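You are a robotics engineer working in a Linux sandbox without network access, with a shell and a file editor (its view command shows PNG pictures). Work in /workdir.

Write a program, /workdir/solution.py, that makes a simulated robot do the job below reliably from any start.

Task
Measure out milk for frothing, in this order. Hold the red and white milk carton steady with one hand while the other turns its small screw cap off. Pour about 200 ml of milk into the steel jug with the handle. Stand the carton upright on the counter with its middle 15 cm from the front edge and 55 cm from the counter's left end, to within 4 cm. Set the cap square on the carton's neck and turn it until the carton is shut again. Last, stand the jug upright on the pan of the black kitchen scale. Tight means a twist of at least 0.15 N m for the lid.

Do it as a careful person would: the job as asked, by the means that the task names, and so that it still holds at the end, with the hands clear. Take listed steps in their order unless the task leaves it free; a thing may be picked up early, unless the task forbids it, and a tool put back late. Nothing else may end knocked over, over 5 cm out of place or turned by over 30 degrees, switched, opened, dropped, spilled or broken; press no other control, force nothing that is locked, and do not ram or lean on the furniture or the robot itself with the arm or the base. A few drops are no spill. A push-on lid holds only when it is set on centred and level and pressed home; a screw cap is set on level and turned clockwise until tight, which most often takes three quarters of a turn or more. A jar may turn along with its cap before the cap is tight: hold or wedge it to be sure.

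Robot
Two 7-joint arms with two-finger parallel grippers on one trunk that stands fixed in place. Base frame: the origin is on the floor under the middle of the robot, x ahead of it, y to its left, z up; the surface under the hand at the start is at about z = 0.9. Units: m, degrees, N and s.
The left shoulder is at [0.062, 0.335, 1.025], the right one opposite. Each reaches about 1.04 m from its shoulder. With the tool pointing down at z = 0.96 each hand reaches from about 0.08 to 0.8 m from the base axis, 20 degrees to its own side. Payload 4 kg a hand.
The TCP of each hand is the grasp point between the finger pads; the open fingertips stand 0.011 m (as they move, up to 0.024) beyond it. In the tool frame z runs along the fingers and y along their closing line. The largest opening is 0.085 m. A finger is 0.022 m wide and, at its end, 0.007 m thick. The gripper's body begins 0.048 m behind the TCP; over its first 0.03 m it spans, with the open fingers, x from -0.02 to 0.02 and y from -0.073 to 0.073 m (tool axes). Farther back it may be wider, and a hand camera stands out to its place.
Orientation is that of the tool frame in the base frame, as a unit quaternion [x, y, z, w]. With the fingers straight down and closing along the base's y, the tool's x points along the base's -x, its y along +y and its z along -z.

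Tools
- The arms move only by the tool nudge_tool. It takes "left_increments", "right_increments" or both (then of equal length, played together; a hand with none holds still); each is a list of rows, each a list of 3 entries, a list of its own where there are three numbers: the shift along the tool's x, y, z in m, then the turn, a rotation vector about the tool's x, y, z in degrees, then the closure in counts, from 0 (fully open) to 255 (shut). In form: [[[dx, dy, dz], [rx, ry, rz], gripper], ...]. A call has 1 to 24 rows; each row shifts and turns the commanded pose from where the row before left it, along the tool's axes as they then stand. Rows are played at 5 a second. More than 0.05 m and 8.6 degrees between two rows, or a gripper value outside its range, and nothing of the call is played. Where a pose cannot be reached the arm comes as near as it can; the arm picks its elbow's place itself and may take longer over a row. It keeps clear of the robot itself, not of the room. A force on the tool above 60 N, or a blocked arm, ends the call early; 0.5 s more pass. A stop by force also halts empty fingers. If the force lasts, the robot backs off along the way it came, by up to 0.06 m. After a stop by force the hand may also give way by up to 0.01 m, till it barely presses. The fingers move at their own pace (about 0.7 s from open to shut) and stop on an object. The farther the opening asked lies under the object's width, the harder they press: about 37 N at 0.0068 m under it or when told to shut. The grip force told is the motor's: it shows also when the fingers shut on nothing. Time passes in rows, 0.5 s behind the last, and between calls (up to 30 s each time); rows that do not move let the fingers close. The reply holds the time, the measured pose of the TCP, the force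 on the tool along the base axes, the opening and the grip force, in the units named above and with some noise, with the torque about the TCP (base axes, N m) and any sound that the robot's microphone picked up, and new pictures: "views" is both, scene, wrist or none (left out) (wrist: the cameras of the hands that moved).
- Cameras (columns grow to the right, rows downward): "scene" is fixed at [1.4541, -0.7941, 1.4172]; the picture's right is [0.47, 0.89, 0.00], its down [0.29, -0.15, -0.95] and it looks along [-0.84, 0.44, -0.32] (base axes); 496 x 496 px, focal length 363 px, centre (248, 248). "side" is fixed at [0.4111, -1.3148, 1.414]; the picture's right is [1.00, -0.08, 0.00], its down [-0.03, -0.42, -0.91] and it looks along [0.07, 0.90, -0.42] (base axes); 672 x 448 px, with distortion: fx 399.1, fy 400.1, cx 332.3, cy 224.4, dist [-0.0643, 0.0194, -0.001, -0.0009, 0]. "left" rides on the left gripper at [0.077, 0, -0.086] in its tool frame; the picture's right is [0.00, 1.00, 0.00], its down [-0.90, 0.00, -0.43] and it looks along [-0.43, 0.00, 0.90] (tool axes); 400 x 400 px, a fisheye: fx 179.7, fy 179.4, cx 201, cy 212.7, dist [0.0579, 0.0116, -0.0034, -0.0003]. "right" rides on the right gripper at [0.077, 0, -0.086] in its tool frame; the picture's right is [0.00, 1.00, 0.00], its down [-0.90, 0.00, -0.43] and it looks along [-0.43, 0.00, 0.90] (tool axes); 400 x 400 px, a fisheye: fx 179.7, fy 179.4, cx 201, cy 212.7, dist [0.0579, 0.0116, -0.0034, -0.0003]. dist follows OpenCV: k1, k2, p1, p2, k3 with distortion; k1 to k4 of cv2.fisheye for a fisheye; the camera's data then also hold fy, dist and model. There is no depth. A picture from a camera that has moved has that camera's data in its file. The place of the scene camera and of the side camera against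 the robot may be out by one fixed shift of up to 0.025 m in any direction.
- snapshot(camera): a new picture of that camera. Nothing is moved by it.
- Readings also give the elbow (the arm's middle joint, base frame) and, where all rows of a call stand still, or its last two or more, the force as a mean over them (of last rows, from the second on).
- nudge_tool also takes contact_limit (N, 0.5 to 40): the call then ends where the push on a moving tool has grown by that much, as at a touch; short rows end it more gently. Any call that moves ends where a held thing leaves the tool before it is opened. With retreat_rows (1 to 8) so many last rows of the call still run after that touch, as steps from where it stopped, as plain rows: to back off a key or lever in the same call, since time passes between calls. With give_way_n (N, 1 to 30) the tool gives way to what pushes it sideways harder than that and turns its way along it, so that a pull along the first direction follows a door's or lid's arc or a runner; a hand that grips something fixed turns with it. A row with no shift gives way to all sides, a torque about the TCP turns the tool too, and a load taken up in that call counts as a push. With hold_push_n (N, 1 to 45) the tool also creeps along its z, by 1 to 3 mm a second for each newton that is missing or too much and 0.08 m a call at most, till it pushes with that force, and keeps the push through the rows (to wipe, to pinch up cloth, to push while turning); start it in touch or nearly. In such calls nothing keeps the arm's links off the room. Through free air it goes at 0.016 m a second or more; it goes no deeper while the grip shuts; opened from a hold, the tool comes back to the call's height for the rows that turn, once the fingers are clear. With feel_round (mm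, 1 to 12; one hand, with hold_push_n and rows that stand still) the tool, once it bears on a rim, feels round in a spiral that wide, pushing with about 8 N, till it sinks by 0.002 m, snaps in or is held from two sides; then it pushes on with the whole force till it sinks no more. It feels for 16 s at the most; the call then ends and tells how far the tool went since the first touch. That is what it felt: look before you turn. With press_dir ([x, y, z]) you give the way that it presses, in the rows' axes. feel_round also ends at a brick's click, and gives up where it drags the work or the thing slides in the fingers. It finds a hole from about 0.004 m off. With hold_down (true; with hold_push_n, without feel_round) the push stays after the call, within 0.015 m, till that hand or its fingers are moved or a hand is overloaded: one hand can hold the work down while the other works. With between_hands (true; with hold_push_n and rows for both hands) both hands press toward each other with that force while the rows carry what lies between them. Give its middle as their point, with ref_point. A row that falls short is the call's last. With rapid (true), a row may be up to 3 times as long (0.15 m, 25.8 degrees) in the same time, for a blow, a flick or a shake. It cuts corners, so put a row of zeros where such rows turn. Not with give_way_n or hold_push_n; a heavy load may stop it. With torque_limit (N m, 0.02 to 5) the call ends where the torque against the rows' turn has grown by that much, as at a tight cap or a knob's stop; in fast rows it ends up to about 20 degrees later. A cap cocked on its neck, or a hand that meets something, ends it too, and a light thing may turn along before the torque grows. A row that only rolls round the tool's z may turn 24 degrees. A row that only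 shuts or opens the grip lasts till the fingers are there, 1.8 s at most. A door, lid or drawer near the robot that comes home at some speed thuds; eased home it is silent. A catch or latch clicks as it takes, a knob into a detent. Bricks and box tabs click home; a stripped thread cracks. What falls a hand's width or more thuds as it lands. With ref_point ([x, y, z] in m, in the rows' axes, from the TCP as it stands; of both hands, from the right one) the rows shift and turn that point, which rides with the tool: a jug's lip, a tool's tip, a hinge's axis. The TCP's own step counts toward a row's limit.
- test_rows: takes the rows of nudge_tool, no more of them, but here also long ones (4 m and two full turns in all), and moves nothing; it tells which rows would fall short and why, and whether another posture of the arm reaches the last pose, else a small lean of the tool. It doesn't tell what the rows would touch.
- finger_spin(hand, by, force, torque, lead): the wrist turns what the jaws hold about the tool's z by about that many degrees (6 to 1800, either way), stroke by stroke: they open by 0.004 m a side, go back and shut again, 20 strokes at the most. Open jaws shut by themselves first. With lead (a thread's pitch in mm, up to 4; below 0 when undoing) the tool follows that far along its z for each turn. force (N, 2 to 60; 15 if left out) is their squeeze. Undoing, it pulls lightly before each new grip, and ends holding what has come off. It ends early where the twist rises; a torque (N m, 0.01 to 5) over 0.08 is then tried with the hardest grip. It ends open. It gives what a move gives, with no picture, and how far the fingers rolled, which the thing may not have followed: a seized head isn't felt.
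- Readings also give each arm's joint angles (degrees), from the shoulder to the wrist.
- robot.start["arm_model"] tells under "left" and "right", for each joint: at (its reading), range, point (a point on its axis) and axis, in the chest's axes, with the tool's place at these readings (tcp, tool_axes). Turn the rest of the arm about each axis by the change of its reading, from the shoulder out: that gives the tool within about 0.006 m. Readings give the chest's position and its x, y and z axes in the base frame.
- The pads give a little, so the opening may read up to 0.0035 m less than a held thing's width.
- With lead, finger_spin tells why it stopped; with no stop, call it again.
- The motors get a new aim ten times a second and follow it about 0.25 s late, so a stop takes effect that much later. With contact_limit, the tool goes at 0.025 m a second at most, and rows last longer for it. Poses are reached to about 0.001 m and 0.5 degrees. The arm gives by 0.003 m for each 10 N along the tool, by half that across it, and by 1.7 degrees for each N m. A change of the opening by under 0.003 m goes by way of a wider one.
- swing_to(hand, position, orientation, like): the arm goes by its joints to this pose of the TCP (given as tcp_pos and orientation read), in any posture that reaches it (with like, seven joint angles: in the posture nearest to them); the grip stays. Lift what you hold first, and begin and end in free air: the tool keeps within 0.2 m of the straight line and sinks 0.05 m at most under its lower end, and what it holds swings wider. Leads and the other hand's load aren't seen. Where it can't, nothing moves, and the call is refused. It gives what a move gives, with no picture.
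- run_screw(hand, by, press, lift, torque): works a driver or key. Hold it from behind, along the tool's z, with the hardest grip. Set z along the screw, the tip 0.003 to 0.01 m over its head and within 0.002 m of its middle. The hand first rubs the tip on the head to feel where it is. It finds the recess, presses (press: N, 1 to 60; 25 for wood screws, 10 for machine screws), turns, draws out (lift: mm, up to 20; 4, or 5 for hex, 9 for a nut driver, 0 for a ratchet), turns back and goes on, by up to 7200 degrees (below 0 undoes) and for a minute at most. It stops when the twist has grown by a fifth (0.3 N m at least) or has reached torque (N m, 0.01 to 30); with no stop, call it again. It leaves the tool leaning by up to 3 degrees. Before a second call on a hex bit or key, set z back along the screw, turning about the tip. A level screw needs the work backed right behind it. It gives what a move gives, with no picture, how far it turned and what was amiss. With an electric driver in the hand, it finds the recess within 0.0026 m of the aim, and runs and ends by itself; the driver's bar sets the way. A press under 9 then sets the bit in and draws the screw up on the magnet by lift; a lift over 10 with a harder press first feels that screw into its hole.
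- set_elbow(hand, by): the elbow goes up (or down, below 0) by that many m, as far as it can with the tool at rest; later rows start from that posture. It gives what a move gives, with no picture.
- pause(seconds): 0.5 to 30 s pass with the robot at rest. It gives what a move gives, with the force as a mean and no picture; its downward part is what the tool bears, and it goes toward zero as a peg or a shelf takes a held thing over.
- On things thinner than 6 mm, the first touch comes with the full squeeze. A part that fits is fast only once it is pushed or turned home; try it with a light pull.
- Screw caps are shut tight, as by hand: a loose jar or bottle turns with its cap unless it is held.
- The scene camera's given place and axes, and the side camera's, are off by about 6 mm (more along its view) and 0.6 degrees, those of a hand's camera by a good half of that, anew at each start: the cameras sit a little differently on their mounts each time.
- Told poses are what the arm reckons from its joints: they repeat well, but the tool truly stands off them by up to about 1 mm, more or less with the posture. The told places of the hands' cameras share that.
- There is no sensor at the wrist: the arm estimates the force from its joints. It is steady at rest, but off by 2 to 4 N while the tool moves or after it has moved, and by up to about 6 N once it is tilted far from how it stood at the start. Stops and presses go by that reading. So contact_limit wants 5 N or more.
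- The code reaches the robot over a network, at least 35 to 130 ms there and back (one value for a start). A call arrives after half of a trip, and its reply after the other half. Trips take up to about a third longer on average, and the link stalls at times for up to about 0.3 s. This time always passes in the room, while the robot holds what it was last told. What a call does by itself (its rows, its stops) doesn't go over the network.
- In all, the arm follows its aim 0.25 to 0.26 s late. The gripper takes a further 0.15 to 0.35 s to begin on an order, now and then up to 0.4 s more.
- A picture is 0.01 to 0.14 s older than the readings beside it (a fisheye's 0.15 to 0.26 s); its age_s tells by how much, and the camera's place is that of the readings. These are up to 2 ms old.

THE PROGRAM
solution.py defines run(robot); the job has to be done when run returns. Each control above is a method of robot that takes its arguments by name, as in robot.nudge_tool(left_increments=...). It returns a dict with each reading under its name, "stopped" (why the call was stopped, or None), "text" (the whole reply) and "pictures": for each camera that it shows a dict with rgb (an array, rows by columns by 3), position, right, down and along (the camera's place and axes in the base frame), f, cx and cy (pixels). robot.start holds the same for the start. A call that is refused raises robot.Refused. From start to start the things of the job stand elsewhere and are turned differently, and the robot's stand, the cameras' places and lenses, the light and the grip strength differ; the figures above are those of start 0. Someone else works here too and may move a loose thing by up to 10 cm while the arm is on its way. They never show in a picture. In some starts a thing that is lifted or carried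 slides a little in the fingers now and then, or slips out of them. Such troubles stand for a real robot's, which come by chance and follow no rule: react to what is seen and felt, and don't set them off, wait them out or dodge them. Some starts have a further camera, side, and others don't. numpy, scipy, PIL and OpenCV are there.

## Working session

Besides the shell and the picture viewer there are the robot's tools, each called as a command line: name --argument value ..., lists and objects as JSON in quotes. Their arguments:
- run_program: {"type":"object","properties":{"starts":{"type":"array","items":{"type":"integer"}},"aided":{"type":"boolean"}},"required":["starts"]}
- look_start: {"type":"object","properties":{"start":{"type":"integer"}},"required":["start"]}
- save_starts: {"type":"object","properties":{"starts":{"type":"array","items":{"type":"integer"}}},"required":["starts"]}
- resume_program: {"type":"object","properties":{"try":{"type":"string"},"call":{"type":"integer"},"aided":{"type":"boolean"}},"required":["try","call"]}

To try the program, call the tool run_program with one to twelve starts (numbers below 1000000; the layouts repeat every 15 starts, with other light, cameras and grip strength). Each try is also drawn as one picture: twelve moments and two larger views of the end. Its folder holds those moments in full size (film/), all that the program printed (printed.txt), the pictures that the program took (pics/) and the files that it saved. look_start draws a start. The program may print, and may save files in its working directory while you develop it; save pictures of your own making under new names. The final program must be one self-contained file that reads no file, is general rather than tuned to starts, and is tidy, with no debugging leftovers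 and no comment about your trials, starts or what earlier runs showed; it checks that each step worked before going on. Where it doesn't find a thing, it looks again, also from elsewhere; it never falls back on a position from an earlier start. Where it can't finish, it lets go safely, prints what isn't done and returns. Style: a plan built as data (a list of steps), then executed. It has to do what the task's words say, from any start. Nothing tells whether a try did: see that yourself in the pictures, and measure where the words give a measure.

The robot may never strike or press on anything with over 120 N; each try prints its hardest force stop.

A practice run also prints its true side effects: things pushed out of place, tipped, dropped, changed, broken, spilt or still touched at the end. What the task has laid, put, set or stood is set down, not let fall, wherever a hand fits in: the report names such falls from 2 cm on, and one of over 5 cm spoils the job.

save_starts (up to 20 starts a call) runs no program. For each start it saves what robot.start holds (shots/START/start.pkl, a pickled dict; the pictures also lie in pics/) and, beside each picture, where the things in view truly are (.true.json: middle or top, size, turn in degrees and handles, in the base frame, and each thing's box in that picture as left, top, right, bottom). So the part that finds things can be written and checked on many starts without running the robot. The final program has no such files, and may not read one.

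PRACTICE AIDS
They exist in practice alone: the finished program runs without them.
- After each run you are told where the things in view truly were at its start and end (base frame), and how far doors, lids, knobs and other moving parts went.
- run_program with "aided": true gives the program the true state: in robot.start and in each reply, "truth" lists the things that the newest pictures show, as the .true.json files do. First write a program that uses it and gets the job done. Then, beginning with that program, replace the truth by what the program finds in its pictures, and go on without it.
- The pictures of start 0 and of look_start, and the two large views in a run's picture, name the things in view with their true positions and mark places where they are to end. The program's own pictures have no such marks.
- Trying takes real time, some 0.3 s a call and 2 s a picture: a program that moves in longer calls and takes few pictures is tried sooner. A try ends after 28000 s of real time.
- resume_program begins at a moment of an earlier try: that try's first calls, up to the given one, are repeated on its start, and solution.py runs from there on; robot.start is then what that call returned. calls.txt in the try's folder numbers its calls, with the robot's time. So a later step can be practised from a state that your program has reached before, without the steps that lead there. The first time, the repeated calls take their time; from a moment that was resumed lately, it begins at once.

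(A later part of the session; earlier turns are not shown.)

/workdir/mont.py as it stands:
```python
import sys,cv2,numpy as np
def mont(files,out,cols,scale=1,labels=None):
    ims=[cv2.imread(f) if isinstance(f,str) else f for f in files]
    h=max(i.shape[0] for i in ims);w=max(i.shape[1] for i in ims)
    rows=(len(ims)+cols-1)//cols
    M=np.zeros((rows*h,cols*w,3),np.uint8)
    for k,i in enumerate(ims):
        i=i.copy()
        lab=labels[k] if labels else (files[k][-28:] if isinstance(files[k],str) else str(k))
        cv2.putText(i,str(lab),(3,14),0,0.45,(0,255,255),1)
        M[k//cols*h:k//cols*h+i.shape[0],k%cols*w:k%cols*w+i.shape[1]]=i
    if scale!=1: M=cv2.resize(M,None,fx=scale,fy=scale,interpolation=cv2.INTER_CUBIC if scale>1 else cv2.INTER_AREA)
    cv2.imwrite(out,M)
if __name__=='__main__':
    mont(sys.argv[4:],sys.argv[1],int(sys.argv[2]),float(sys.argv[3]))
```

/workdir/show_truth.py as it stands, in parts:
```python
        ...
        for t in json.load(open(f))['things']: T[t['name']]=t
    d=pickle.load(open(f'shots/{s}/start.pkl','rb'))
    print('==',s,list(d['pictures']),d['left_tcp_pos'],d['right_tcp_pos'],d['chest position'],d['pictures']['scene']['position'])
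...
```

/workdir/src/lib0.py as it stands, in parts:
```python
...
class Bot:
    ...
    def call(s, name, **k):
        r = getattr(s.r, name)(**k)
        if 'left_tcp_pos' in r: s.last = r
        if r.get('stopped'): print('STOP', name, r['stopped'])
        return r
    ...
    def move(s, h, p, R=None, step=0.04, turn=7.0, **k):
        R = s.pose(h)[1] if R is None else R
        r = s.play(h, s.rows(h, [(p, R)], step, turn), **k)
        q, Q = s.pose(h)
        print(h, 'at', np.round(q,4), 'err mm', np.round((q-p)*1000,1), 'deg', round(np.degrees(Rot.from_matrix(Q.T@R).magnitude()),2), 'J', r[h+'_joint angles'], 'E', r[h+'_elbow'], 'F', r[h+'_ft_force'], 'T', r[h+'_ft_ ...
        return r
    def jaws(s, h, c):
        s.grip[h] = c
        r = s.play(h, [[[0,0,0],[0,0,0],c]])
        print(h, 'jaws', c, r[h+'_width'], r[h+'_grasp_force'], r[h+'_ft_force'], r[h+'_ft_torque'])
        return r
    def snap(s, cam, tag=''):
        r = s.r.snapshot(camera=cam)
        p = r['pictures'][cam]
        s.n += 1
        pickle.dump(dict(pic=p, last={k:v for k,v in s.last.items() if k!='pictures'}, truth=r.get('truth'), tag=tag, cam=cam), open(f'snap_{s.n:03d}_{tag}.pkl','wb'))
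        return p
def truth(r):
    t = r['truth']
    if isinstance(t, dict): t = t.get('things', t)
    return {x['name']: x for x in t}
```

View /workdir/v/a.png

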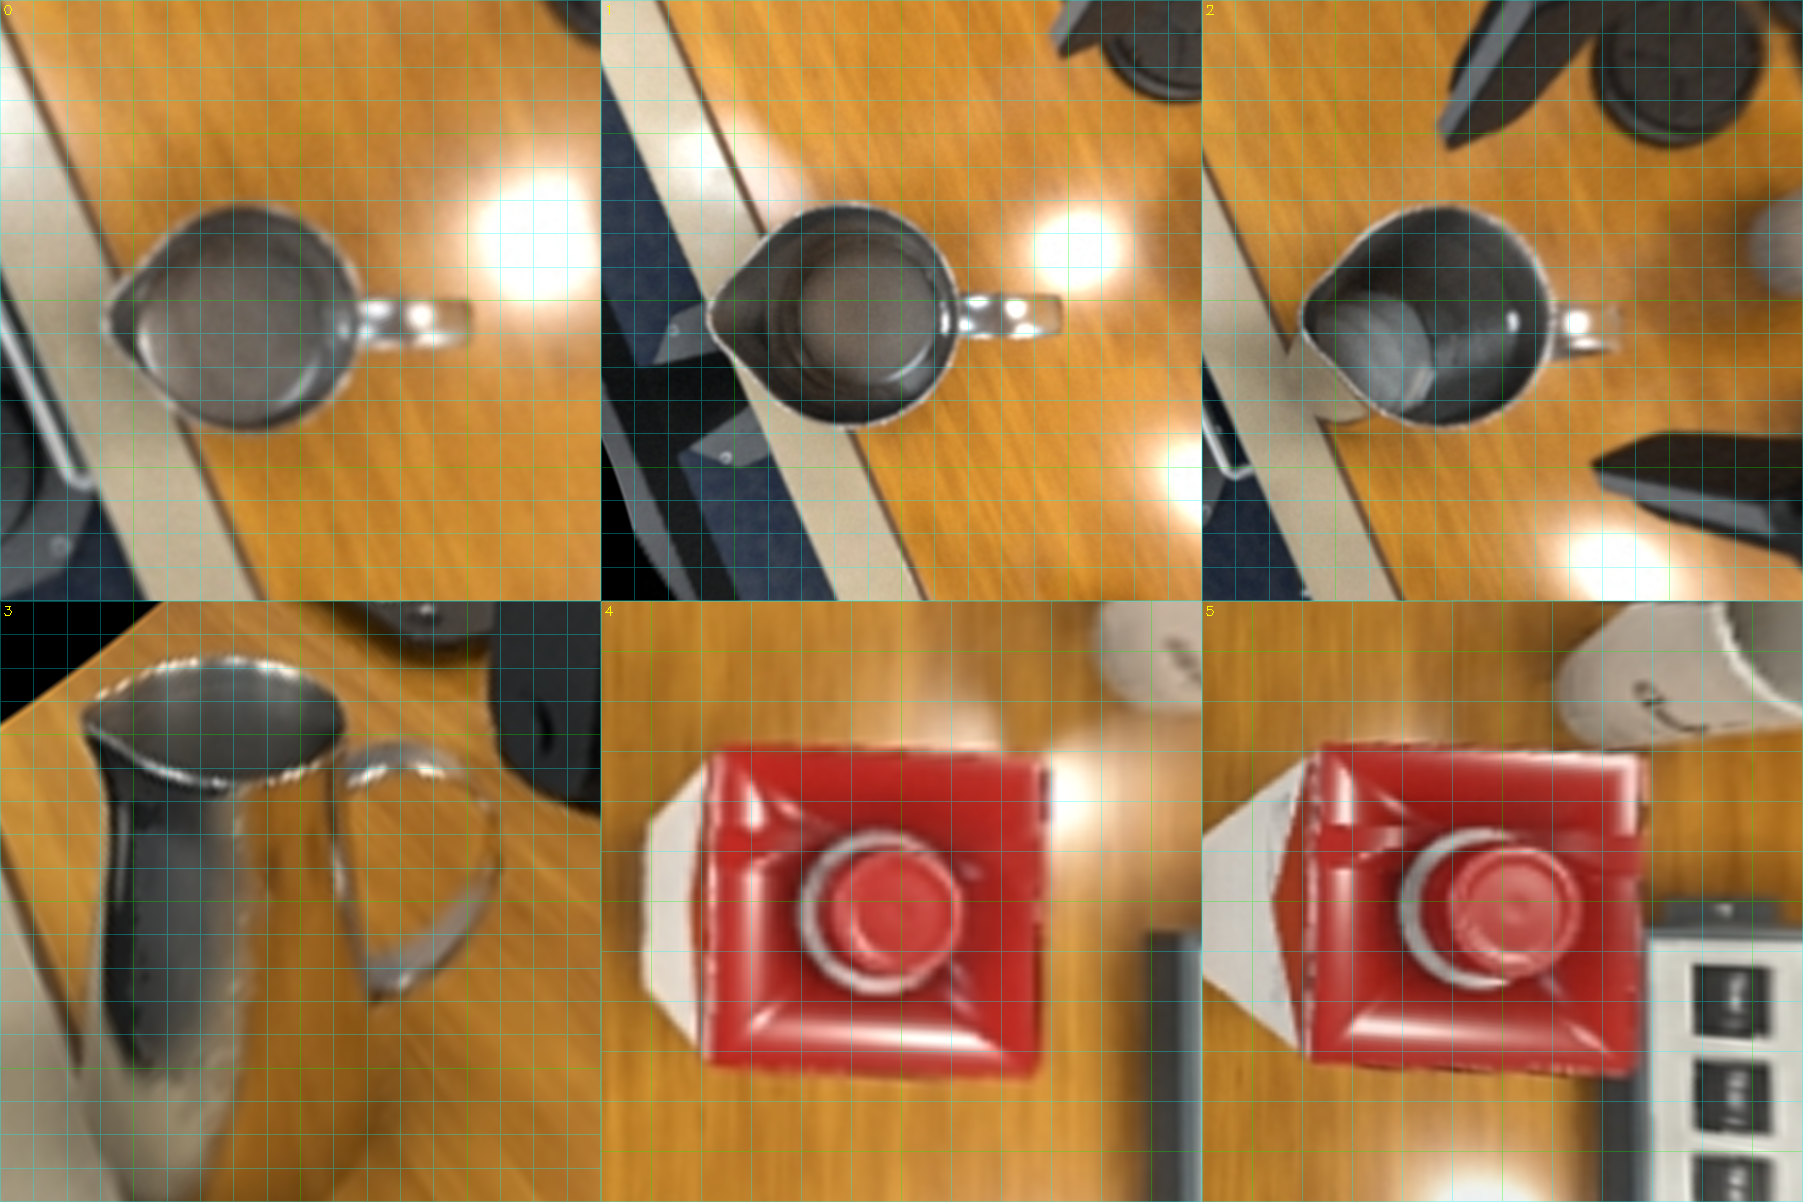

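```bash
cd /workdir; cat > src/kin.py <<'E'
import numpy as np, pickle
from scipy.spatial.transform import Rotation as Rot
M = pickle.load(open('/workdir/shots/0/start.pkl','rb'))['arm_model']
CH = np.array([0,0,1.0248])
def fk(h, q):
    m = M[h]; R = np.eye(3); t = np.zeros(3); P=[]; A=[]
    for i in range(7):
        p = np.array(m['point'][i]); a = np.array(m['axis'][i]); a=a/np.linalg.norm(a)
        P.append(R@p+t+CH); A.append(R@a)
        Q = Rot.from_rotvec(a*np.radians(q[i]-m['at'][i])).as_matrix()
        t = R@(p-Q@p)+t; R = R@Q
    T = Rot.from_matrix(np.array(m['tool_axes']).T).as_matrix()
    return R@np.array(m['tcp'])+t+CH, R@T, np.array(P), np.array(A)
def ik(h, q, p, R, it=60):
    q = np.array(q,float); lo,hi = np.array(M[h]['range']).T
    for _ in range(it):
        t,T,P,A = fk(h,q)
        e = np.r_[p-t, 0.3*Rot.from_matrix(R@T.T).as_rotvec()]
        if np.linalg.norm(e)<1e-5: break
        J = np.vstack([np.cross(A,t-P).T, 0.3*A.T])
        d = np.degrees(J.T@np.linalg.solve(J@J.T+1e-4*np.eye(6), e))
        q = np.clip(q+d*min(1,15/np.abs(d).max()), lo, hi)
    return q, np.linalg.norm(e)
def tool_axes(azimuth, tilt, roll=0.0):
    a, t = np.radians([azimuth, tilt])
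    z = np.array([np.sin(t)*np.cos(a), np.sin(t)*np.sin(a), -np.cos(t)])
    x = np.array([np.cos(t)*np.cos(a), np.cos(t)*np.sin(a), np.sin(t)])
    return np.column_stack([x, np.cross(z, x), z]) @ Rot.from_euler('z', roll, degrees=True).as_matrix()
def spheres(h,q):
    t,T,P,A = fk(h,q); S=[]
    for a,b,r in [(P[1],P[3],0.05),(P[3],P[5],0.047),(P[5],t-0.09*T[:,2],0.047)]:
        S += [(*(a+(b-a)*s),r) for s in np.linspace(0,1,12)]
    for v,r in [((0.077,0,-0.086),0.025),((0.055,0.03,-0.17),0.025),((0.055,-0.03,-0.17),0.025),((0,0.053,-0.06),0.022),((0,-0.053,-0.06),0.022),((0,0.045,0),0.013),((0,-0.045,0),0.013)]:
        S.append((*(t+T@v),r))
    return np.array(S)
def wall_gap(h,q,e=0.35,w=0.25):
    S=spheres(h,q)
    dx=np.maximum(e-S[:,0],0); dy=np.maximum(np.maximum(w-S[:,1],S[:,1]-w-0.05),0)
    return (np.hypot(dx,dy)-S[:,3]).min()
def arm_gap(ql,qr):
    a=spheres('left',ql); b=spheres('right',qr)
    return (np.linalg.norm(a[:,None,:3]-b[None,:,:3],axis=2)-a[:,None,3]-b[None,:,3]).min()
def follow(h,q,p,R,n=12):
    t,T,_,_=fk(h,q); w=Rot.from_matrix(T.T@R).as_rotvec(); out=[]; err=0
    for s in np.linspace(0,1,n+1)[1:]:
        q,e=ik(h,q,t+(np.array(p)-t)*s,T@Rot.from_rotvec(w*s).as_matrix()); out.append(q); err=max(err,e)
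    return out,err
E
cat > t2.py <<'E'
import sys; sys.path.insert(0,'src')
from kin import *
np.set_printoptions(precision=3,suppress=True,linewidth=150)
print(fk('right',[10.5, 18.1, 4.8, 59.8, -1.5, 102.1, 173.6])[:2])
print(fk('left',[47.3, 15.8, -6.6, 67.9, 1.7, 96.0, 126.5])[:2])
rng=np.random.default_rng(0)
def sols(h,p,R,n=40):
    out=[]
    for k in range(n):
        q,e=ik(h,[rng.uniform(-90,90),rng.uniform(0,90),rng.uniform(-60,60),rng.uniform(40,130),rng.uniform(-170,170),rng.uniform(-100,100),rng.uniform(-170,170)],np.array(p),R)
        if e<1e-4: out.append(q)
    return out
for name,h,p,R in [('hold',"left",[0.5,-0.3,1.02],tool_axes(-45,80)),('pour0',"left",[0.52,0.0,1.05],tool_axes(-20,80)),('scale','right',[0.841,0.18,1.02],tool_axes(35,55))]:
    print(name)
    S=sols(h,p,R)
    for q in sorted(S,key=lambda q:-fk(h,q)[2][3][2])[:12]: print(np.round(q),fk(h,q)[2][3],round(wall_gap(h,q),3))
E
python3 t2.py
```

```text
(array([ 0.495, -0.271,  1.181]), array([[-1.   ,  0.003,  0.001],
       [ 0.003,  1.   , -0.   ],
       [-0.001, -0.   , -1.   ]]))
(array([ 0.323, -0.007,  1.156]), array([[-1.   , -0.001,  0.003],
       [-0.001,  1.   , -0.007],
       [-0.003, -0.007, -1.   ]]))
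hold
[ 67.  44.   8. 101. -21. -45.   7.] [0.181 0.066 1.329] 0.179
[ 57.  44.  -6. 101. -24. -48.  18.] [0.221 0.088 1.329] 0.146
[  68.   44.   10.  101.  160.   44. -175.] [0.174 0.062 1.329] 0.184
[  68.   44.   10.  101.  160.   44. -175.] [0.173 0.062 1.329] 0.184
[ 56.  44.  -8. 101. -24. -48.  19.] [0.226 0.091 1.328] 0.142
[ 55.  44. -10. 101. -24. -49.  20.] [0.232 0.093 1.328] 0.137
[  48.   46.  -20.  101.  155.   52. -152.] [0.264 0.11  1.32 ] 0.108
[ 48.  46. -21. 101. -25. -52.  29.] [0.267 0.111 1.319] 0.105
[  46.   46.  -24.  101.  154.   53. -149.] [0.273 0.115 1.317] 0.099
[ 46.  47. -25. 101. -26. -53.  32.] [0.278 0.117 1.315] 0.096
[ 45.  47. -25. 101. -26. -53.  32.] [0.279 0.117 1.315] 0.095
[  45.   47.  -26.  100.  154.   53. -148.] [0.28  0.118 1.314] 0.093
pour0
[  57.   26.    5.  136.  145.   63. -172.] [0.167 0.178 1.402] 0.13
[ 52.  26.  -1. 135. -36. -65.  11.] [0.18  0.187 1.402] 0.13
[-129.  -26. -175.  136.  -29.  -63.    7.] [0.163 0.173 1.402] 0.13
[  50.   26.   -3.  135.  144.   66. -168.] [0.185 0.191 1.402] 0.125
[ 50.  26.  -3. 135. -36. -66.  12.] [0.185 0.191 1.402] 0.125
[ 48.  27.  -6. 135. -36. -66.  13.] [0.19  0.195 1.402] 0.119
[ 47.  27.  -6. 135. -36. -67.  13.] [0.191 0.196 1.401] 0.118
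[  63.   26.   13.  136.  147.   61. -175.] [0.152 0.165 1.401] 0.13
[  63.   26.   13.  136.  147.   61. -175.] [0.152 0.165 1.401] 0.13
[ 68.  27.  21. 136. -31. -59.   1.] [0.137 0.153 1.399] 0.13
[ 39.  28. -18. 135. -38. -70.  18.] [0.216 0.213 1.398] 0.089
[ 71.  27.  25. 136. -30. -58.  -0.] [0.129 0.146 1.397] 0.13
scale
[  33.   61.    0.   35.  175.  -29. -174.] [ 0.372 -0.137  1.231] 0.02
[ 34.  61.   8.  36. -15.  29.  10.] [ 0.366 -0.127  1.231] 0.02
[32. 61. -1. 35. -3. 29.  5.] [ 0.374 -0.14   1.231] 0.02
[  36.   61.   13.   36.  157.  -30. -166.] [ 0.36  -0.118  1.23 ] 0.02
[30. 61. -8. 35.  7. 29.  0.] [ 0.38  -0.149  1.229] 0.02
[ 29.  61. -12.  35.  12.  29.  -2.] [ 0.384 -0.155  1.228] 0.02
[ 29.  61. -12.  35.  13.  29.  -2.] [ 0.385 -0.155  1.228] 0.02
[ 38.  61.  21.  36. -33.  31.  18.] [ 0.354 -0.107  1.227] 0.02
[  38.   61.   21.   36.  147.  -31. -162.] [ 0.354 -0.107  1.227] 0.02
[ 38.  61.  22.  36. -35.  31.  19.] [ 0.353 -0.105  1.226] 0.02
[ 38.  61.  23.  36. -35.  31.  19.] [ 0.353 -0.105  1.226] 0.02
[ 39.  61.  25.  36. -39.  32.  20.] [ 0.351 -0.101  1.225] 0.02
```

```bash
cd /workdir; cat > t3.py <<'E'
import sys,glob; sys.path.insert(0,'src')
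from kin import *
np.set_printoptions(precision=3,suppress=True,linewidth=150)
def show(n,h,q0,p,R,e=.35,w=.25):
    q,err=ik(h,q0,np.array(p),R); print(n,np.round(q),'err %.4f'%err,fk(h,q)[2][3],'wall %.3f'%wall_gap(h,q,e,w)); return q
for p in ([0.2,0.12,1.22],[0.22,0.15,1.2],[0.2,0.1,1.15]):
    qp=show('park','left',[55,0,0,80,0,100,-35],p,tool_axes(-55,0))
    qp2=show('park cam back','left',[55,0,0,80,0,100,145],p,tool_axes(180-10,0))
    G=[];G2=[]
    for f in glob.glob('shots/*/start.pkl'):
        d=pickle.load(open(f,'rb')); q0=np.array(d['left_joint angles']); qr=d['right_joint angles']
        import json
        t=[t for t in json.load(open(f.replace('start.pkl','pics/000_left.true.json')))['things'] if 'strip' in t['name']][0]['top']
        G.append(min(wall_gap('left',q0+(qp-q0)*s,t[0]-.13,t[1]+.65) for s in np.linspace(0,1,12)))
        G2.append((wall_gap('left',q0,t[0]-.13,t[1]+.65),min(arm_gap(q0+(qp-q0)*s,qr) for s in np.linspace(0,1,12))))
    print(np.min(G),np.min(G2,0))
for e,w in [(.35,.35),(.35,.25),(.4,.25),(.4,.35)]:
    print(e,w)
    for az in (-50,-40):
        d=np.array([np.cos(np.radians(az)),np.sin(np.radians(az)),0])
        C=np.array([e+.14,w-.63,1.02])
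        show('ready','left',[55,45,0,100,0,-55,0],C-0.11*d,tool_axes(az,90),e,w)
        show('hold','left',[55,45,0,100,0,-55,0],C,tool_axes(az,90),e,w)
        show('goal','left',[55,45,0,100,0,-55,0],[e+.15,w-.55,1.02],tool_axes(az,90),e,w)
    for az in (-25,-10):
        n=np.array([-np.sin(np.radians(az)),np.cos(np.radians(az)),0])
        show('pour','left',[55,45,0,100,0,-55,0],np.array([e+.16,w-.33,1.05])-0.11*n,tool_axes(az,90,-75),e,w)
for s in range(30):
    d=pickle.load(open(f'shots/{s}/start.pkl','rb')); print(s,d['left_joint angles'],d['right_joint angles'],d['left_orientation'],d['right_orientation'])
E
python3 t3.py
```

```text
park [ 56.  -7.   0.  81.   0. 106.  -1.] err 0.0000 [0.037 0.374 1.443] wall 0.124
park cam back [ 55.  -7.  -1.  81.  -0. 106. 134.] err 0.0000 [0.036 0.374 1.443] wall 0.139
0.06525037831537119 [0.065 0.094]
park [ 54.  -9.   4.  86.   1. 103.   6.] err 0.0000 [0.025 0.387 1.44 ] wall 0.089
park cam back [ 52.  -9.   3.  86.   0. 103. 141.] err 0.0000 [0.023 0.385 1.44 ] wall 0.108
0.06525037831537119 [0.065 0.094]
park [57. -6. -1. 93. -0. 93. -3.] err 0.0000 [0.04  0.37  1.443] wall 0.138
park cam back [ 56.  -6.  -2.  93.  -0.  93. 132.] err 0.0000 [0.04  0.37  1.443] wall 0.149
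0.06525037831537119 [0.065 0.094]
0.35 0.35
ready [ 60.  43.  -1. 129. -11. -83.   2.] err 0.0000 [0.209 0.083 1.331] wall 0.206
hold [ 58.  48.   1. 108.  -9. -66.   3.] err 0.0000 [0.228 0.067 1.307] wall 0.202
goal [ 51.  45.   1. 120.  -0. -75.  -1.] err 0.0000 [0.25  0.102 1.323] wall 0.184
ready [ 71.  44.  -2. 124. -33. -81.   7.] err 0.0000 [0.161 0.055 1.327] wall 0.225
hold [ 66.  49.   2. 105. -27. -66.  10.] err 0.0000 [0.193 0.043 1.302] wall 0.218
goal [ 60.  45.   2. 118. -19. -74.   4.] err 0.0000 [0.216 0.075 1.321] wall 0.205
pour [ 45.  42. -29. 133. -40. -96. -55.] err 0.0000 [0.262 0.139 1.341] wall 0.162
pour [ 50.  45. -30. 118. -56. -97. -47.] err 0.0000 [0.255 0.106 1.323] wall 0.180
0.35 0.25
ready [ 67.  47.  -1. 112. -19. -70.   7.] err 0.0000 [0.186 0.05  1.313] wall 0.180
hold [ 65.  54.   2.  90. -17. -55.   9.] err 0.0000 [0.21  0.025 1.273] wall 0.173
goal [ 59.  49.   1. 104.  -9. -63.   4.] err 0.0000 [0.229 0.06  1.3  ] wall 0.152
ready [ 76.  49.   0. 105. -39. -69.  16.] err 0.0000 [0.141 0.024 1.303] wall 0.207
hold [ 72.  55.   5.  85. -37. -55.  19.] err 0.0000 [0.174 0.002 1.263] wall 0.195
goal [ 66.  50.   3. 101. -28. -63.  11.] err 0.0000 [0.194 0.036 1.294] wall 0.179
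pour [ 52.  46. -28. 115. -44. -89. -45.] err 0.0000 [0.248 0.097 1.321] wall 0.124
pour [ 58.  51. -27.  99. -59. -92. -36.] err 0.0000 [0.238 0.058 1.293] wall 0.148
0.4 0.25
ready [ 62.  48.   0. 108. -12. -66.   5.] err 0.0000 [0.214 0.058 1.306] wall 0.206
hold [ 60.  56.   2.  84. -12. -50.   6.] err 0.0000 [0.237 0.03  1.261] wall 0.201
goal [ 54.  51.   2.  98.  -4. -59.   1.] err 0.0000 [0.255 0.068 1.289] wall 0.174
ready [ 71.  50.   2. 102. -33. -65.  14.] err 0.0000 [0.168 0.028 1.298] wall 0.241
hold [ 68.  57.   6.  81. -32. -50.  17.] err 0.0000 [0.2   0.005 1.252] wall 0.229
goal [ 62.  52.   4.  96. -23. -59.   9.] err 0.0000 [0.221 0.041 1.285] wall 0.207
pour [ 47.  46. -27. 112. -39. -83. -45.] err 0.0000 [0.27  0.112 1.317] wall 0.139
pour [ 54.  52. -25.  96. -55. -87. -35.] err 0.0000 [0.26  0.069 1.288] wall 0.170
0.4 0.35
ready [ 54.  44.   1. 124.  -4. -78.   0.] err 0.0000 [0.235 0.096 1.327] wall 0.232
hold [ 54.  50.   1. 103.  -3. -62.   0.] err 0.0000 [0.254 0.075 1.298] wall 0.231
goal [ 47.  46.   2. 114.   5. -70.  -3.] err 0.0000 [0.273 0.112 1.315] wall 0.205
ready [ 65.  45.   0. 121. -26. -77.   6.] err 0.0000 [0.19  0.064 1.324] wall 0.261
hold [ 61.  50.   3. 101. -22. -62.   8.] err 0.0000 [0.219 0.048 1.294] wall 0.253
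goal [ 55.  47.   3. 113. -13. -69.   2.] err 0.0000 [0.242 0.084 1.314] wall 0.234
pour [ 39.  42. -27. 129. -32. -89. -54.] err 0.0000 [0.281 0.161 1.34 ] wall 0.172
pour [ 45.  46. -27. 114. -51. -91. -45.] err 0.0000 [0.276 0.121 1.32 ] wall 0.199
0 [24.0, 7.6, -11.5, 61.8, 1.7, 110.6, 145.3] [30.1, 8.7, -5.4, 60.4, 0.9, 111.0, 144.9] [0.001, 1.0, 0.0, 0.001] [0.001, 1.0, 0.0, 0.0]
1 [36.1, 18.0, -8.9, 48.1, 3.0, 114.0, 136.7] [84.2, -18.5, 54.8, 76.3, 16.3, 113.6, 155.9] [0.0, 1.0, 0.0, 0.0] [0.0, 1.0, 0.001, 0.0]
2 [47.4, 24.2, 4.2, 38.3, -1.9, 117.5, 135.6] [86.7, -15.2, 44.3, 78.0, 11.4, 112.5, 141.0] [0.001, 1.0, 0.0, 0.0] [0.0, 1.0, 0.0, 0.0]
3 [45.0, 16.1, 8.2, 50.6, -2.5, 113.4, 141.9] [74.1, -9.9, 39.9, 76.5, 6.8, 111.0, 147.9] [0.0, 1.0, 0.0, 0.0] [0.0, 1.0, 0.001, 0.0]
4 [42.5, 16.2, 4.0, 50.4, -1.2, 113.4, 140.9] [82.3, -13.5, 42.9, 77.7, 9.9, 112.0, 143.5] [0.0, 1.0, 0.0, 0.0] [0.0, 1.0, 0.0, 0.0]
5 [46.3, 25.0, 0.1, 37.2, 0.0, 117.5, 133.9] [87.3, -9.7, 50.3, 75.2, 7.9, 111.0, 145.4] [0.001, 1.0, -0.002, 0.002] [0.001, 1.0, 0.0, -0.001]
6 [42.8, 20.3, -0.2, 44.4, 0.1, 115.3, 137.0] [-40.0, 7.5, 21.2, 62.1, -3.0, 110.9, -120.1] [0.0, 1.0, -0.001, 0.0] [0.0, 1.0, 0.001, 0.001]
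7 [38.7, 19.1, -5.9, 46.4, 2.1, 114.5, 136.6] [28.8, -0.2, 1.8, 70.1, 0.0, 110.1, 153.0] [0.001, 1.0, 0.0, 0.0] [0.0, 1.0, -0.001, -0.001]
8 [33.1, 14.2, -8.0, 53.5, 2.1, 112.5, 139.9] [41.9, -1.2, 15.0, 71.0, 0.3, 110.1, 153.1] [0.001, 1.0, 0.0, 0.0] [0.001, 1.0, 0.0, 0.0]
9 [39.3, 18.5, -4.1, 47.2, 1.4, 114.3, 137.4] [87.4, -13.8, 46.3, 77.3, 10.7, 112.0, 142.1] [0.0, 1.0, 0.0, 0.0] [0.0, 1.0, 0.0, 0.0]
10 [32.6, 18.8, -15.8, 47.5, 5.5, 114.3, 134.7] [81.5, -13.6, 42.3, 77.8, 9.8, 112.1, 143.7] [0.0, 1.0, 0.0, 0.0] [0.0, 1.0, 0.0, 0.0]
11 [31.6, 13.6, -9.5, 54.3, 2.4, 112.3, 140.0] [99.6, -13.8, 55.0, 75.6, 12.1, 112.0, 139.2] [0.001, 1.0, 0.0, -0.001] [0.0, 1.0, 0.0, 0.0]
12 [33.4, 12.6, -5.6, 55.5, 1.4, 112.0, 141.6] [89.2, -9.2, 52.2, 74.7, 7.8, 110.7, 145.4] [0.0, 1.0, 0.0, 0.0] [0.001, 1.0, 0.0, 0.001]
13 [40.3, 18.9, -2.9, 46.7, 1.1, 114.5, 137.4] [-44.4, 8.6, 22.7, 55.9, -3.7, 116.0, -114.7] [0.001, 1.0, 0.001, 0.0] [0.0, 1.0, 0.0, 0.0]
14 [45.7, 20.1, 5.6, 44.9, -2.1, 115.2, 138.7] [104.0, -22.9, 61.0, 74.0, 22.3, 115.8, 145.0] [0.0, 1.0, 0.001, -0.001] [0.0, 1.0, 0.0, 0.0]
15 [28.8, 8.7, -5.4, 54.9, 0.9, 116.4, 146.3] [26.6, 9.3, -9.2, 54.7, 1.6, 116.1, 145.1] [0.0, 1.0, 0.0, 0.0] [-0.001, 1.0, 0.0, 0.0]
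16 [44.9, 24.5, -1.8, 38.0, 0.8, 117.4, 133.9] [109.4, -25.5, 60.7, 73.6, 24.8, 117.3, 140.7] [0.001, 1.0, -0.002, 0.001] [0.001, 1.0, 0.0, -0.001]
17 [45.8, 20.5, 5.3, 44.1, -2.1, 115.5, 138.2] [80.3, -12.4, 42.2, 71.5, 9.4, 117.4, 145.6] [0.0, 1.0, 0.0, 0.0] [0.0, 1.0, 0.0, 0.001]
18 [33.7, 13.8, -6.8, 53.9, 1.7, 112.4, 140.3] [88.6, -11.0, 49.7, 69.6, 9.4, 117.2, 144.9] [0.0, 1.0, 0.0, 0.0] [0.001, 1.0, 0.0, 0.0]
19 [47.2, 19.4, 9.0, 45.8, -3.3, 115.0, 139.9] [81.8, -14.7, 41.5, 78.4, 10.5, 112.3, 142.8] [0.0, 1.0, 0.0, 0.0] [0.0, 1.0, 0.0, 0.0]
20 [44.9, 23.2, 0.4, 39.9, -0.2, 116.8, 135.3] [80.5, -11.9, 43.0, 72.3, 9.0, 116.1, 145.9] [0.0, 1.0, 0.0, 0.0] [-0.001, 1.0, 0.0, 0.0]
21 [38.7, 20.7, -8.2, 44.1, 3.2, 115.4, 134.9] [-46.2, 7.5, 13.2, 61.9, -1.8, 110.8, -121.3] [0.0, 1.0, 0.001, 0.0] [0.0, 1.0, 0.0, 0.0]
22 [28.9, 14.2, -14.4, 53.7, 3.8, 112.5, 138.7] [-40.5, 7.4, 19.5, 62.0, -2.7, 110.9, -121.2] [0.0, 1.0, 0.0, 0.0] [0.001, 1.0, 0.0, 0.001]
23 [36.0, 11.9, -1.2, 56.3, 0.2, 111.8, 143.0] [-33.3, 7.2, 21.7, 62.4, -2.9, 110.8, -126.0] [0.001, 1.0, 0.0, 0.0] [-0.001, 1.0, -0.001, 0.001]
24 [38.5, 14.6, -0.6, 52.6, 0.2, 112.7, 141.0] [34.3, -0.5, 7.3, 70.3, 0.1, 110.0, 153.0] [0.0, 1.0, 0.0, 0.0] [0.001, 1.0, 0.001, 0.001]
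25 [34.0, 16.5, -10.0, 50.4, 3.1, 113.3, 137.7] [108.7, -10.4, 66.5, 72.8, 10.3, 110.9, 141.2] [0.001, 1.0, 0.0, 0.0] [0.0, 1.0, 0.001, 0.001]
26 [32.8, 19.5, -16.9, 46.6, 6.2, 114.6, 133.8] [43.2, -1.5, 16.3, 71.2, 0.5, 110.1, 153.2] [-0.001, 1.0, 0.001, 0.001] [0.001, 1.0, 0.0, 0.001]
27 [35.4, 17.2, -8.7, 49.3, 2.7, 113.7, 137.4] [88.5, -8.6, 52.4, 74.4, 7.2, 110.7, 146.1] [0.001, 1.0, 0.0, -0.001] [0.0, 1.0, 0.0, -0.001]
28 [43.0, 20.2, 0.3, 44.6, -0.1, 115.2, 137.2] [88.7, -21.8, 53.5, 76.8, 19.3, 115.3, 151.2] [0.0, 1.0, 0.0, 0.0] [0.0, 1.0, 0.0, 0.0]
29 [43.6, 21.0, 0.9, 43.4, -0.3, 115.6, 137.0] [-29.4, 7.7, 40.1, 62.9, -5.3, 111.0, -112.7] [0.0, 1.0, 0.0, 0.0] [0.0, 1.0, -0.001, 0.0]
```

```bash
cd /workdir; cat >> src/lib0.py <<'E'
def unit(a): return np.array([np.cos(np.radians(a)), np.sin(np.radians(a)), 0.0])
def wrap(a, p=360): return (a + p/2) % p - p/2
def swing(b, h, p, R, like):
    r = b.call('swing_to', hand=h, position=list(map(float,p)), orientation=Rot.from_matrix(R).as_quat().tolist(), like=like)
    print('swing', h, r['time'], r[h+'_tcp_pos'], r[h+'_joint angles'], r[h+'_elbow'])
    return r
def extra(r):
    return ' | '.join(l for l in r['text'].split('\n') if not l.startswith(('left_','right_','chest','time')))
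def tr(b, cam='scene', names=('milk carton','lid','steel milk jug')):
    r = b.r.snapshot(camera=cam)
    for t in r['truth']:
        if t['name'] in names: print('   TRUE', {k:v for k,v in t.items() if k not in('box','size')})
    return truth(r)
E
cat > src/e2.py <<'E'
def run(robot):
    b = Bot(robot)
    T = truth(robot.start)
    s = T['counter front strip']['top']; e, w = s[0]-0.13, s[1]+0.65
    c = np.array(T['milk carton']['centre']); cy = T['milk carton']['yaw']
    jy = T['steel milk jug']['yaw']; j = np.array(T['steel milk jug']['centre']) - 0.0195*unit(jy)
    swing(b, 'left', [0.2,0.12,1.22], tool_axes(-55,0), [56,-7,0,81,0,106,0])
    swing(b, 'right', [0.42,-0.3,1.25], tool_axes(0,20), [0,0,0,70,0,90,0])
    # carton
    AZ = -45
    a = wrap(cy, 90)
    a1 = AZ if a < 0 else AZ+90
    b.move('right', [c[0],c[1],1.18], tool_axes(a,0)); b.snap('right','c_above')
    b.move('right', [c[0],c[1],1.098], step=0.02, contact_limit=10)
    b.jaws('right', 255); print(extra(b.last))
    b.move('right', [c[0],c[1],1.108], step=0.01)
    print(robot.pause(seconds=1)['text'])
    C = np.array([e+0.14, w-0.63, 0])
    b.move('right', C+[0,0,1.108], tool_axes(a1,0), step=0.015, turn=5)
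    r = b.move('right', C+[0,0,1.094], step=0.003, contact_limit=8); print(extra(r))
    b.jaws('right', 0)
    b.move('right', C+[0,0,1.2]); b.snap('right','c_staged'); tr(b)
    # jug
    a = wrap(jy,180)
    b.move('right', [j[0],j[1],1.2], tool_axes(a,0))
    b.move('right', [j[0],j[1],1.05]); b.snap('right','j_above')
    b.move('right', [j[0],j[1],0.99], step=0.02, contact_limit=10)
    b.jaws('right', 255); print(extra(b.last))
    b.move('right', [j[0],j[1],1.0], step=0.01)
    print(robot.pause(seconds=1)['text']); tr(b)
    J = np.array([0.52, w-0.33, 0])
    b.move('right', J+[0,0,1.0], tool_axes(40,0), step=0.02)
    r = b.move('right', J+[0,0,0.986], step=0.003, contact_limit=6); print(extra(r))
    b.jaws('right', 0)
    b.move('right', J+[0,0,1.08]); b.snap('right','j_staged'); tr(b)
    b.move('right', J+[0,0,1.2])
    b.move('right', C+[0,0,1.2], tool_axes(0,0))
    # hold
    d = unit(AZ)
    swing(b, 'left', C-0.14*d+[0,0,1.12], tool_axes(AZ,90), [62,35,0,125,-15,-75,5])
    b.move('left', C-0.11*d+[0,0,1.02]); b.snap('left','l_ready')
    b.move('left', C+[0,0,1.02], step=0.02, contact_limit=10)
    b.jaws('left', 255); b.snap('left','l_hold'); tr(b)
    b.move('right', C+[0,0,1.16]); b.snap('right','cap0')
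    b.move('right', C+[0,0,1.16], tool_axes(90,0)); b.snap('right','cap90')
    b.move('right', C+[0,0,1.16], tool_axes(-90,0), turn=8); b.snap('right','cap-90')
    b.move('right', C+[0,0,1.16], tool_axes(0,0))
    b.jaws('right', 130)
    b.move('right', C+[0,0,1.145], step=0.01, contact_limit=8)
    b.snap('left','l_cap'); b.snap('right','r_cap'); b.snap('side','side')
E
cat src/lib0.py src/e2.py > solution.py
```

```text
(no output)
```

run_program --starts '[9]' --aided true

```text
start 9: the program ran to its end; ended at 85 s after 49 calls; force stops 0; side effects: milk is still touched; picture: runs/005_start9/film.png
truly, at the start (base frame, m): milk carton middle [0.496, -0.271, 1.016], turned -2.0 degrees; steel milk jug middle [0.453, -0.008, 0.955], turned -24.0 degrees; counter front strip top [0.48, -0.3, 0.9], turned -90.0 degrees; kitchen scale pan top [0.768, 0.26, 0.918], turned -90.0 degrees; lid middle [0.496, -0.271, 1.131], turned -2.0 degrees; cup lid middle [0.67, 0.08, 0.906], turned -75.0 degrees
truly, at the end (base frame, m): milk carton middle [0.489, -0.279, 1.017], turned -45.0 degrees; steel milk jug middle [0.535, 0.032, 0.955], turned 40.0 degrees; counter front strip top [0.48, -0.3, 0.9], turned -90.0 degrees; kitchen scale pan top [0.768, 0.26, 0.918], turned -90.0 degrees; lid middle [0.489, -0.28, 1.131], turned -45.0 degrees; left tray key middle [0.705, -0.314, 0.942], slid to -0.0 (shut 0.0, open 0.002); paper cup middle [0.68, -0.16, 0.959], turned -100.0 degrees; middle tray key middle [0.705, -0.358, 0.942], slid to -0.0 (shut 0.0, open 0.002); right tray key middle [0.705, -0.402, 0.942], slid to -0.0 (shut 0.0, open 0.002); ice key middle [0.752, -0.314, 0.955], slid to -0.0 (shut 0.0, open 0.002);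 pump switch middle [0.704, -0.446, 0.948], turned to 90.0 degrees (shut 0.0, open 90.0); cold water key middle [0.752, -0.358, 0.955], slid to -0.0 (shut 0.0, open 0.002); hot tap key middle [0.752, -0.402, 0.955], slid to -0.0 (shut 0.0, open 0.002); soda key middle [0.752, -0.446, 0.955], slid to -0.0 (shut 0.0, open 0.002); paper cup middle [0.695, -0.045, 0.959], turned -80.0 degrees; plastic cup middle [0.805, -0.15, 0.959], turned -90.0 degrees
truly, parts that move: left tray key slides from 0 (shut) to 2 (open) mm: -0 at the start, -0 to -0 on the way, -0 at the end; middle tray key slides from 0 (shut) to 2 (open) mm: -0 at the start, -0 to -0 on the way, -0 at the end; right tray key slides from 0 (shut) to 2 (open) mm: -0 at the start, -0 to -0 on the way, -0 at the end; pump switch turns from 0 (shut) to 90 (open) degrees: 90 at the start, 90 to 90 on the way, 90 at the end; ice key slides from 0 (shut) to 2 (open) mm: -0 at the start, -0 to -0 on the way, -0 at the end; cold water key slides from 0 (shut) to 2 (open) mm: -0 at the start, -0 to -0 on the way, -0 at the end; hot tap key slides from 0 (shut) to 2 (open) mm: -0 at the start, -0 to -0 on the way, -0 at the end; soda key slides from 0 (shut) to 2 (open) mm: -0 at the start, -0 to -0 on the way, -0 at the end
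s': [[0.582, 0.071, 0.97]]}
   TRUE {'name': 'lid', 'centre': [0.49, -0.279, 1.131], 'yaw': -45.0, 'tilt': 0, 'foot_top_z': [1.125, 1.136]}
right at [0.5196 0.0186 1.1603] err mm [ -0.4  -1.4 -39.7] deg 0.5 J [36.8, 45.3, -1.0, 16.6, 0.5, 118.0, 3.0] E [0.3031, -0.1548, 1.3212] F [1.5, 0.3, -1.1] T [0.09, 0.08, 0.16] w 0.0852 0.1
right at [ 0.4896 -0.2802  1.1991] err mm [-0.4 -0.2 -0.9] deg 0.47 J [11.2, 17.6, 8.0, 57.2, -2.7, 105.2, -4.6] E [0.187, -0.31, 1.4261] F [0.0, 0.4, -1.1] T [0.04, -0.08, -0.03] w 0.0852 0.1
swing left 65.0 [0.3907, -0.1807, 1.1196] [68.1, 25.4, -1.0, 129.7, -26.3, -67.4, 11.0] [0.1321, 0.165, 1.4051]
left at [ 0.4125 -0.2026  1.0204] err mm [ 0.3 -0.4  0.4] deg 0.11 J [65.6, 43.5, -1.7, 127.0, -22.2, -81.6, 4.4] E [0.1838, 0.069, 1.33] F [-0.8, -4.6, 0.6] T [0.22, 0.4, 0.62] w 0.0852 0.0
left at [ 0.4906 -0.2803  1.0202] err mm [ 0.6 -0.3  0.2] deg 0.11 J [61.6, 48.1, 0.1, 107.1, -18.3, -66.2, 7.3] E [0.214, 0.0572, 1.3059] F [-0.4, -4.8, 0.7] T [0.06, 0.31, 0.58] w 0.0852 0.1
left jaws 255 0.0667 39.7 [-0.6, -4.2, 0.6] [-0.02, 0.31, 0.63]
   TRUE {'name': 'milk carton', 'centre': [0.489, -0.279, 1.017], 'yaw': -45.0, 'tilt': 0, 'foot_top_z': [0.9, 1.133]}
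   TRUE {'name': 'steel milk jug', 'centre': [0.535, 0.032, 0.955], 'yaw': 40.0, 'tilt': 0, 'foot_top_z': [0.9, 1.01], 'handles': [[0.582, 0.071, 0.97]]}
   TRUE {'name': 'lid', 'centre': [0.489, -0.28, 1.131], 'yaw': -45.0, 'tilt': 0, 'foot_top_z': [1.126, 1.137]}
right at [ 0.4899 -0.28    1.1593] err mm [-0.1 -0.  -0.7] deg 0.11 J [11.6, 16.5, 7.6, 66.1, -2.2, 97.4, -4.7] E [0.1791, -0.311, 1.4281] F [1.2, -0.3, -0.2] T [0.1, 0.04, 0.2] w 0.0852 0.0
right at [ 0.4898 -0.2803  1.1613] err mm [-0.2 -0.3  1.3] deg 0.3 J [1.6, 17.0, -7.5, 65.3, 2.4, 97.8, 81.7] E [0.182, -0.332, 1.428] F [1.1, -0.5, 0.5] T [0.11, 0.1, 0.08] w 0.0852 0.0
right at [ 0.4897 -0.2796  1.1588] err mm [-0.3  0.4 -1.2] deg 44.57 J [-30.4, 47.0, -105.4, 64.4, 52.6, 117.6, 175.5] E [0.315, -0.495, 1.3159] F [1.0, -0.3, 0.9] T [0.01, 0.01, 0.09] w 0.0852 0.0
right at [ 0.4888 -0.2787  1.1582] err mm [-1.2  1.3 -1.8] deg 134.21 J [-30.6, 46.8, -105.5, 65.2, 52.7, 117.2, 175.6] E [0.314, -0.495, 1.3169] F [0.8, -0.2, 0.9] T [0.04, 0.05, 0.14] w 0.0852 0.0
right jaws 130 0.042 0.0 [0.8, -0.2, 0.9] [0.05, 0.07, 0.09]
right at [ 0.49   -0.2806  1.1442] err mm [ 0.  -0.6 -0.8] deg 0.11 J [-31.6, 47.8, -105.5, 67.9, 52.7, 115.4, 174.8] E [0.315, -0.503, 1.3122] F [0.5, 0.7, 2.0] T [-0.16, 0.1, 0.1] w 0.042 0.0
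```

```bash
cd /workdir; grep -v "^left_\|^right_\|^chest" runs/005_start9/printed.txt | cut -c1-260 | head -42; cat > showsnaps.py <<'E'
import sys,glob,pickle,numpy as np
from mont import mont
d=sys.argv[1]; pat=sys.argv[2] if len(sys.argv)>2 else ''
cols=int(sys.argv[3]) if len(sys.argv)>3 else 4; sc=float(sys.argv[4]) if len(sys.argv)>4 else 1
import re
F=[f for f in sorted(glob.glob(d+'/snap*.pkl')) if re.search(pat,f.split('/')[-1])]
mont([np.ascontiguousarray(pickle.load(open(f,'rb'))['pic']['rgb'][...,::-1]) for f in F],'v/a.png',cols,sc,[f.split('/')[-1][5:-4] for f in F])
E
python3 showsnaps.py runs/005_start9 '_[cjlr]' 4 1.1
```

```text
swing left 7.7 [0.1999, 0.1199, 1.2205] [49.9, -6.9, -4.8, 80.7, -0.7, 105.9, 0.1] [0.031, 0.372, 1.442]
swing right 15.8 [0.42, -0.3002, 1.2503] [2.5, -5.8, -3.2, 77.7, 1.6, 88.2, -5.7] [0.017, -0.3368, 1.443]
right at [ 0.4952 -0.2705  1.1795] err mm [-0.8  0.5 -0.5] deg 0.4 J [2.1, 18.8, -9.2, 59.4, 3.3, 102.1, -12.0] E [0.1951, -0.3299, 1.4231] F [0.6, -0.9, -0.1] T [0.01, -0.03, 0.07] w 0.0852 0.0
right at [ 0.4963 -0.2712  1.0983] err mm [ 0.3 -0.2  0.3] deg 0.0 J [1.4, 18.0, -9.1, 75.5, 3.1, 86.8, -12.1] E [0.1889, -0.3321, 1.4251] F [0.2, -1.2, 0.3] T [0.23, -0.02, 0.12] w 0.0852 0.1
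right jaws 255 0.0665 40.8 [0.6, -1.4, -0.4] [0.16, 0.01, 0.1]
right joints allow a turn about the tool's z of: [170.0, -230.0]
right at [ 0.4964 -0.2711  1.1073] err mm [ 0.4 -0.1 -0.7] deg 0.11 J [1.6, 18.0, -9.1, 73.8, 3.1, 88.6, -12.1] E [0.189, -0.3321, 1.4249] F [-0.2, -0.1, -11.3] T [-0.04, -0.16, 0.01] w 0.0665 40.7
time: 25.1
right at [ 0.4905 -0.2802  1.1084] err mm [ 0.5 -0.2  0.4] deg 0.35 J [5.5, 16.7, -1.3, 75.1, 0.3, 88.4, -51.6] E [0.1799, -0.324, 1.4282] F [0.5, 0.8, -9.8] T [0.04, 0.03, 0.15] w 0.0665 40.6
STOP nudge_tool stopped in row 5 (right hand): the force on the tool changed by as much as was asked; the commanded pose now lies on the row's line, as far along as the tool got
right at [ 0.4901 -0.2796  1.0983] err mm [0.1 0.4 4.3] deg 0.16 J [5.5, 16.7, -1.3, 76.9, 0.3, 86.6, -51.7] E [0.181, -0.3242, 1.4281] F [0.3, 0.2, -8.3] T [0.03, -0.05, 0.05] w 0.0665 40.5
right joints allow a turn about the tool's z of: [130.0, -280.0] | stopped in row 5 (right hand): the force on the tool changed by as much as was asked; the commanded pose now lies on the row's line, as far along as the tool got
right jaws 0 0.0847 0.1 [1.2, 0.2, -0.5] [0.08, -0.03, 0.02]
right at [ 0.4899 -0.2794  1.1992] err mm [-0.1  0.6 -0.8] deg 0.0 J [5.8, 17.9, -0.8, 56.7, -0.2, 105.2, -51.4] E [0.1891, -0.322, 1.4248] F [-0.6, 0.3, -0.1] T [-0.1, -0.23, 0.11] w 0.0847 0.2
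   TRUE {'name': 'milk carton', 'centre': [0.49, -0.279, 1.016], 'yaw': -45.0, 'tilt': 0, 'foot_top_z': [0.9, 1.133]}
   TRUE {'name': 'steel milk jug', 'centre': [0.453, -0.008, 0.955], 'yaw': -24.0, 'tilt': 0, 'foot_top_z': [0.9, 1.01], 'handles': [[0.508, -0.033, 0.97]]}
   TRUE {'name': 'lid', 'centre': [0.49, -0.279, 1.131], 'yaw': -45.0, 'tilt': 0, 'foot_top_z': [1.125, 1.136]}
right at [ 4.3640e-01 -9.0000e-04  1.1996e+00] err mm [ 1.2 -0.8 -0.4] deg 0.53 J [37.8, 30.4, -9.1, 37.2, 5.3, 112.8, -67.8] E [0.231, -0.2039, 1.388] F [0.1, -0.4, -1.5] T [0.09, -0.01, -0.07] w 0.0852 0.1
right at [0.4347 0.0012 1.05  ] err mm [-0.5  1.3  0. ] deg 0.11 J [36.1, 27.3, -9.3, 70.4, 4.6, 82.9, -69.2] E [0.2179, -0.2211, 1.399] F [-0.9, -1.4, 0.1] T [0.35, -0.14, 0.02] w 0.0847 0.1
right at [4.353e-01 8.000e-04 9.901e-01] err mm [0.1 0.9 0.1] deg 0.11 J [36.0, 29.2, -9.0, 78.5, 5.0, 73.0, -69.5] E [0.228, -0.214, 1.393] F [1.9, 0.1, 1.5] T [0.02, 0.32, 0.08] w 0.0852 0.0
right jaws 255 0.0751 40.6 [1.9, 0.3, 0.8] [-0.04, 0.33, -0.02]
right joints allow a turn about the tool's z of: [140.0, -290.0]
right at [ 4.349e-01 -2.000e-04  1.000e+00] err mm [-0.3 -0.1  0. ] deg 0.0 J [36.0, 28.7, -9.0, 77.5, 4.8, 74.5, -69.4] E [0.2259, -0.216, 1.3942] F [0.0, -0.3, -1.6] T [0.0, -0.01, 0.04] w 0.0751 40.4
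time: 43.8
   TRUE {'name': 'milk carton', 'centre': [0.49, -0.279, 1.016], 'yaw': -45.0, 'tilt': 0, 'foot_top_z': [0.9, 1.133]}
   TRUE {'name': 'steel milk jug', 'centre': [0.453, -0.008, 0.965], 'yaw': -24.0, 'tilt': 0, 'foot_top_z': [0.91, 1.02], 'handles': [[0.508, -0.033, 0.98]]}
   TRUE {'name': 'lid', 'centre': [0.49, -0.279, 1.131], 'yaw': -45.0, 'tilt': 0, 'foot_top_z': [1.125, 1.136]}
right at [0.5205 0.0201 0.9994] err mm [ 0.5  0.1 -0.6] deg 0.2 J [26.7, 41.5, -23.3, 57.4, 15.1, 83.8, -6.3] E [0.31, -0.2109, 1.3411] F [-0.4, -0.9, -2.6] T [0.05, -0.12, 0.12] w 0.0751 40.7
STOP nudge_tool stopped in row 5 (right hand): the force on the tool changed by as much as was asked; the commanded pose now lies on the row's line, as far along as the tool got
right at [0.5198 0.0198 0.9904] err mm [-0.2 -0.2  4.4] deg 0.34 J [26.8, 41.5, -23.0, 59.2, 15.3, 82.0, -6.8] E [0.3101, -0.211, 1.3419] F [0.6, 0.3, -2.3] T [-0.01, -0.01, 0.09] w 0.0751 40.2
right joints allow a turn about the tool's z of: [190.0, -200.0] | stopped in row 5 (right hand): the force on the tool changed by as much as was asked; the commanded pose now lies on the row's line, as far along as the tool got
right jaws 0 0.0852 0.0 [0.3, -0.1, -0.4] [0.06, -0.15, 0.15]
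right at [0.5199 0.0195 1.0791] err mm [-0.1 -0.5 -0.9] deg 0.0 J [29.0, 40.8, -22.5, 43.5, 14.7, 97.7, -4.6] E [0.302, -0.203, 1.3451] F [0.0, 0.8, 1.5] T [-0.07, -0.06, 0.11] w 0.0852 0.0
   TRUE {'name': 'milk carton', 'centre': [0.49, -0.279, 1.016], 'yaw': -45.0, 'tilt': 0, 'foot_top_z': [0.9, 1.133]}
   TRUE {'name': 'steel milk jug', 'centre': [0.535, 0.032, 0.955], 'yaw': 40.0, 'tilt': 0, 'foot_top_z': [0.9, 1.01], 'handles': [[0.582, 0.071, 0.97]]}
   TRUE {'name': 'lid', 'centre': [0.49, -0.279, 1.131], 'yaw': -45.0, 'tilt': 0, 'foot_top_z': [1.125, 1.136]}
right at [0.5196 0.0186 1.1603] err mm [ -0.4  -1.4 -39.7] deg 0.5 J [36.8, 45.3, -1.0, 16.6, 0.5, 118.0, 3.0] E [0.3031, -0.1548, 1.3212] F [1.5, 0.3, -1.1] T [0.09, 0.08, 0.16] w 0.0852 0.1
right at [ 0.4896 -0.2802  1.1991] err mm [-0.4 -0.2 -0.9] deg 0.47 J [11.2, 17.6, 8.0, 57.2, -2.7, 105.2, -4.6] E [0.187, -0.31, 1.4261] F [0.0, 0.4, -1.1] T [0.04, -0.08, -0.03] w 0.0852 0.1
swing left 65.0 [0.3907, -0.1807, 1.1196] [68.1, 25.4, -1.0, 129.7, -26.3, -67.4, 11.0] [0.1321, 0.165, 1.4051]
left at [ 0.4125 -0.2026  1.0204] err mm [ 0.3 -0.4  0.4] deg 0.11 J [65.6, 43.5, -1.7, 127.0, -22.2, -81.6, 4.4] E [0.1838, 0.069, 1.33] F [-0.8, -4.6, 0.6] T [0.22, 0.4, 0.62] w 0.0852 0.0
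left at [ 0.4906 -0.2803  1.0202] err mm [ 0.6 -0.3  0.2] deg 0.11 J [61.6, 48.1, 0.1, 107.1, -18.3, -66.2, 7.3] E [0.214, 0.0572, 1.3059] F [-0.4, -4.8, 0.7] T [0.06, 0.31, 0.58] w 0.0852 0.1
left jaws 255 0.0667 39.7 [-0.6, -4.2, 0.6] [-0.02, 0.31, 0.63]
```

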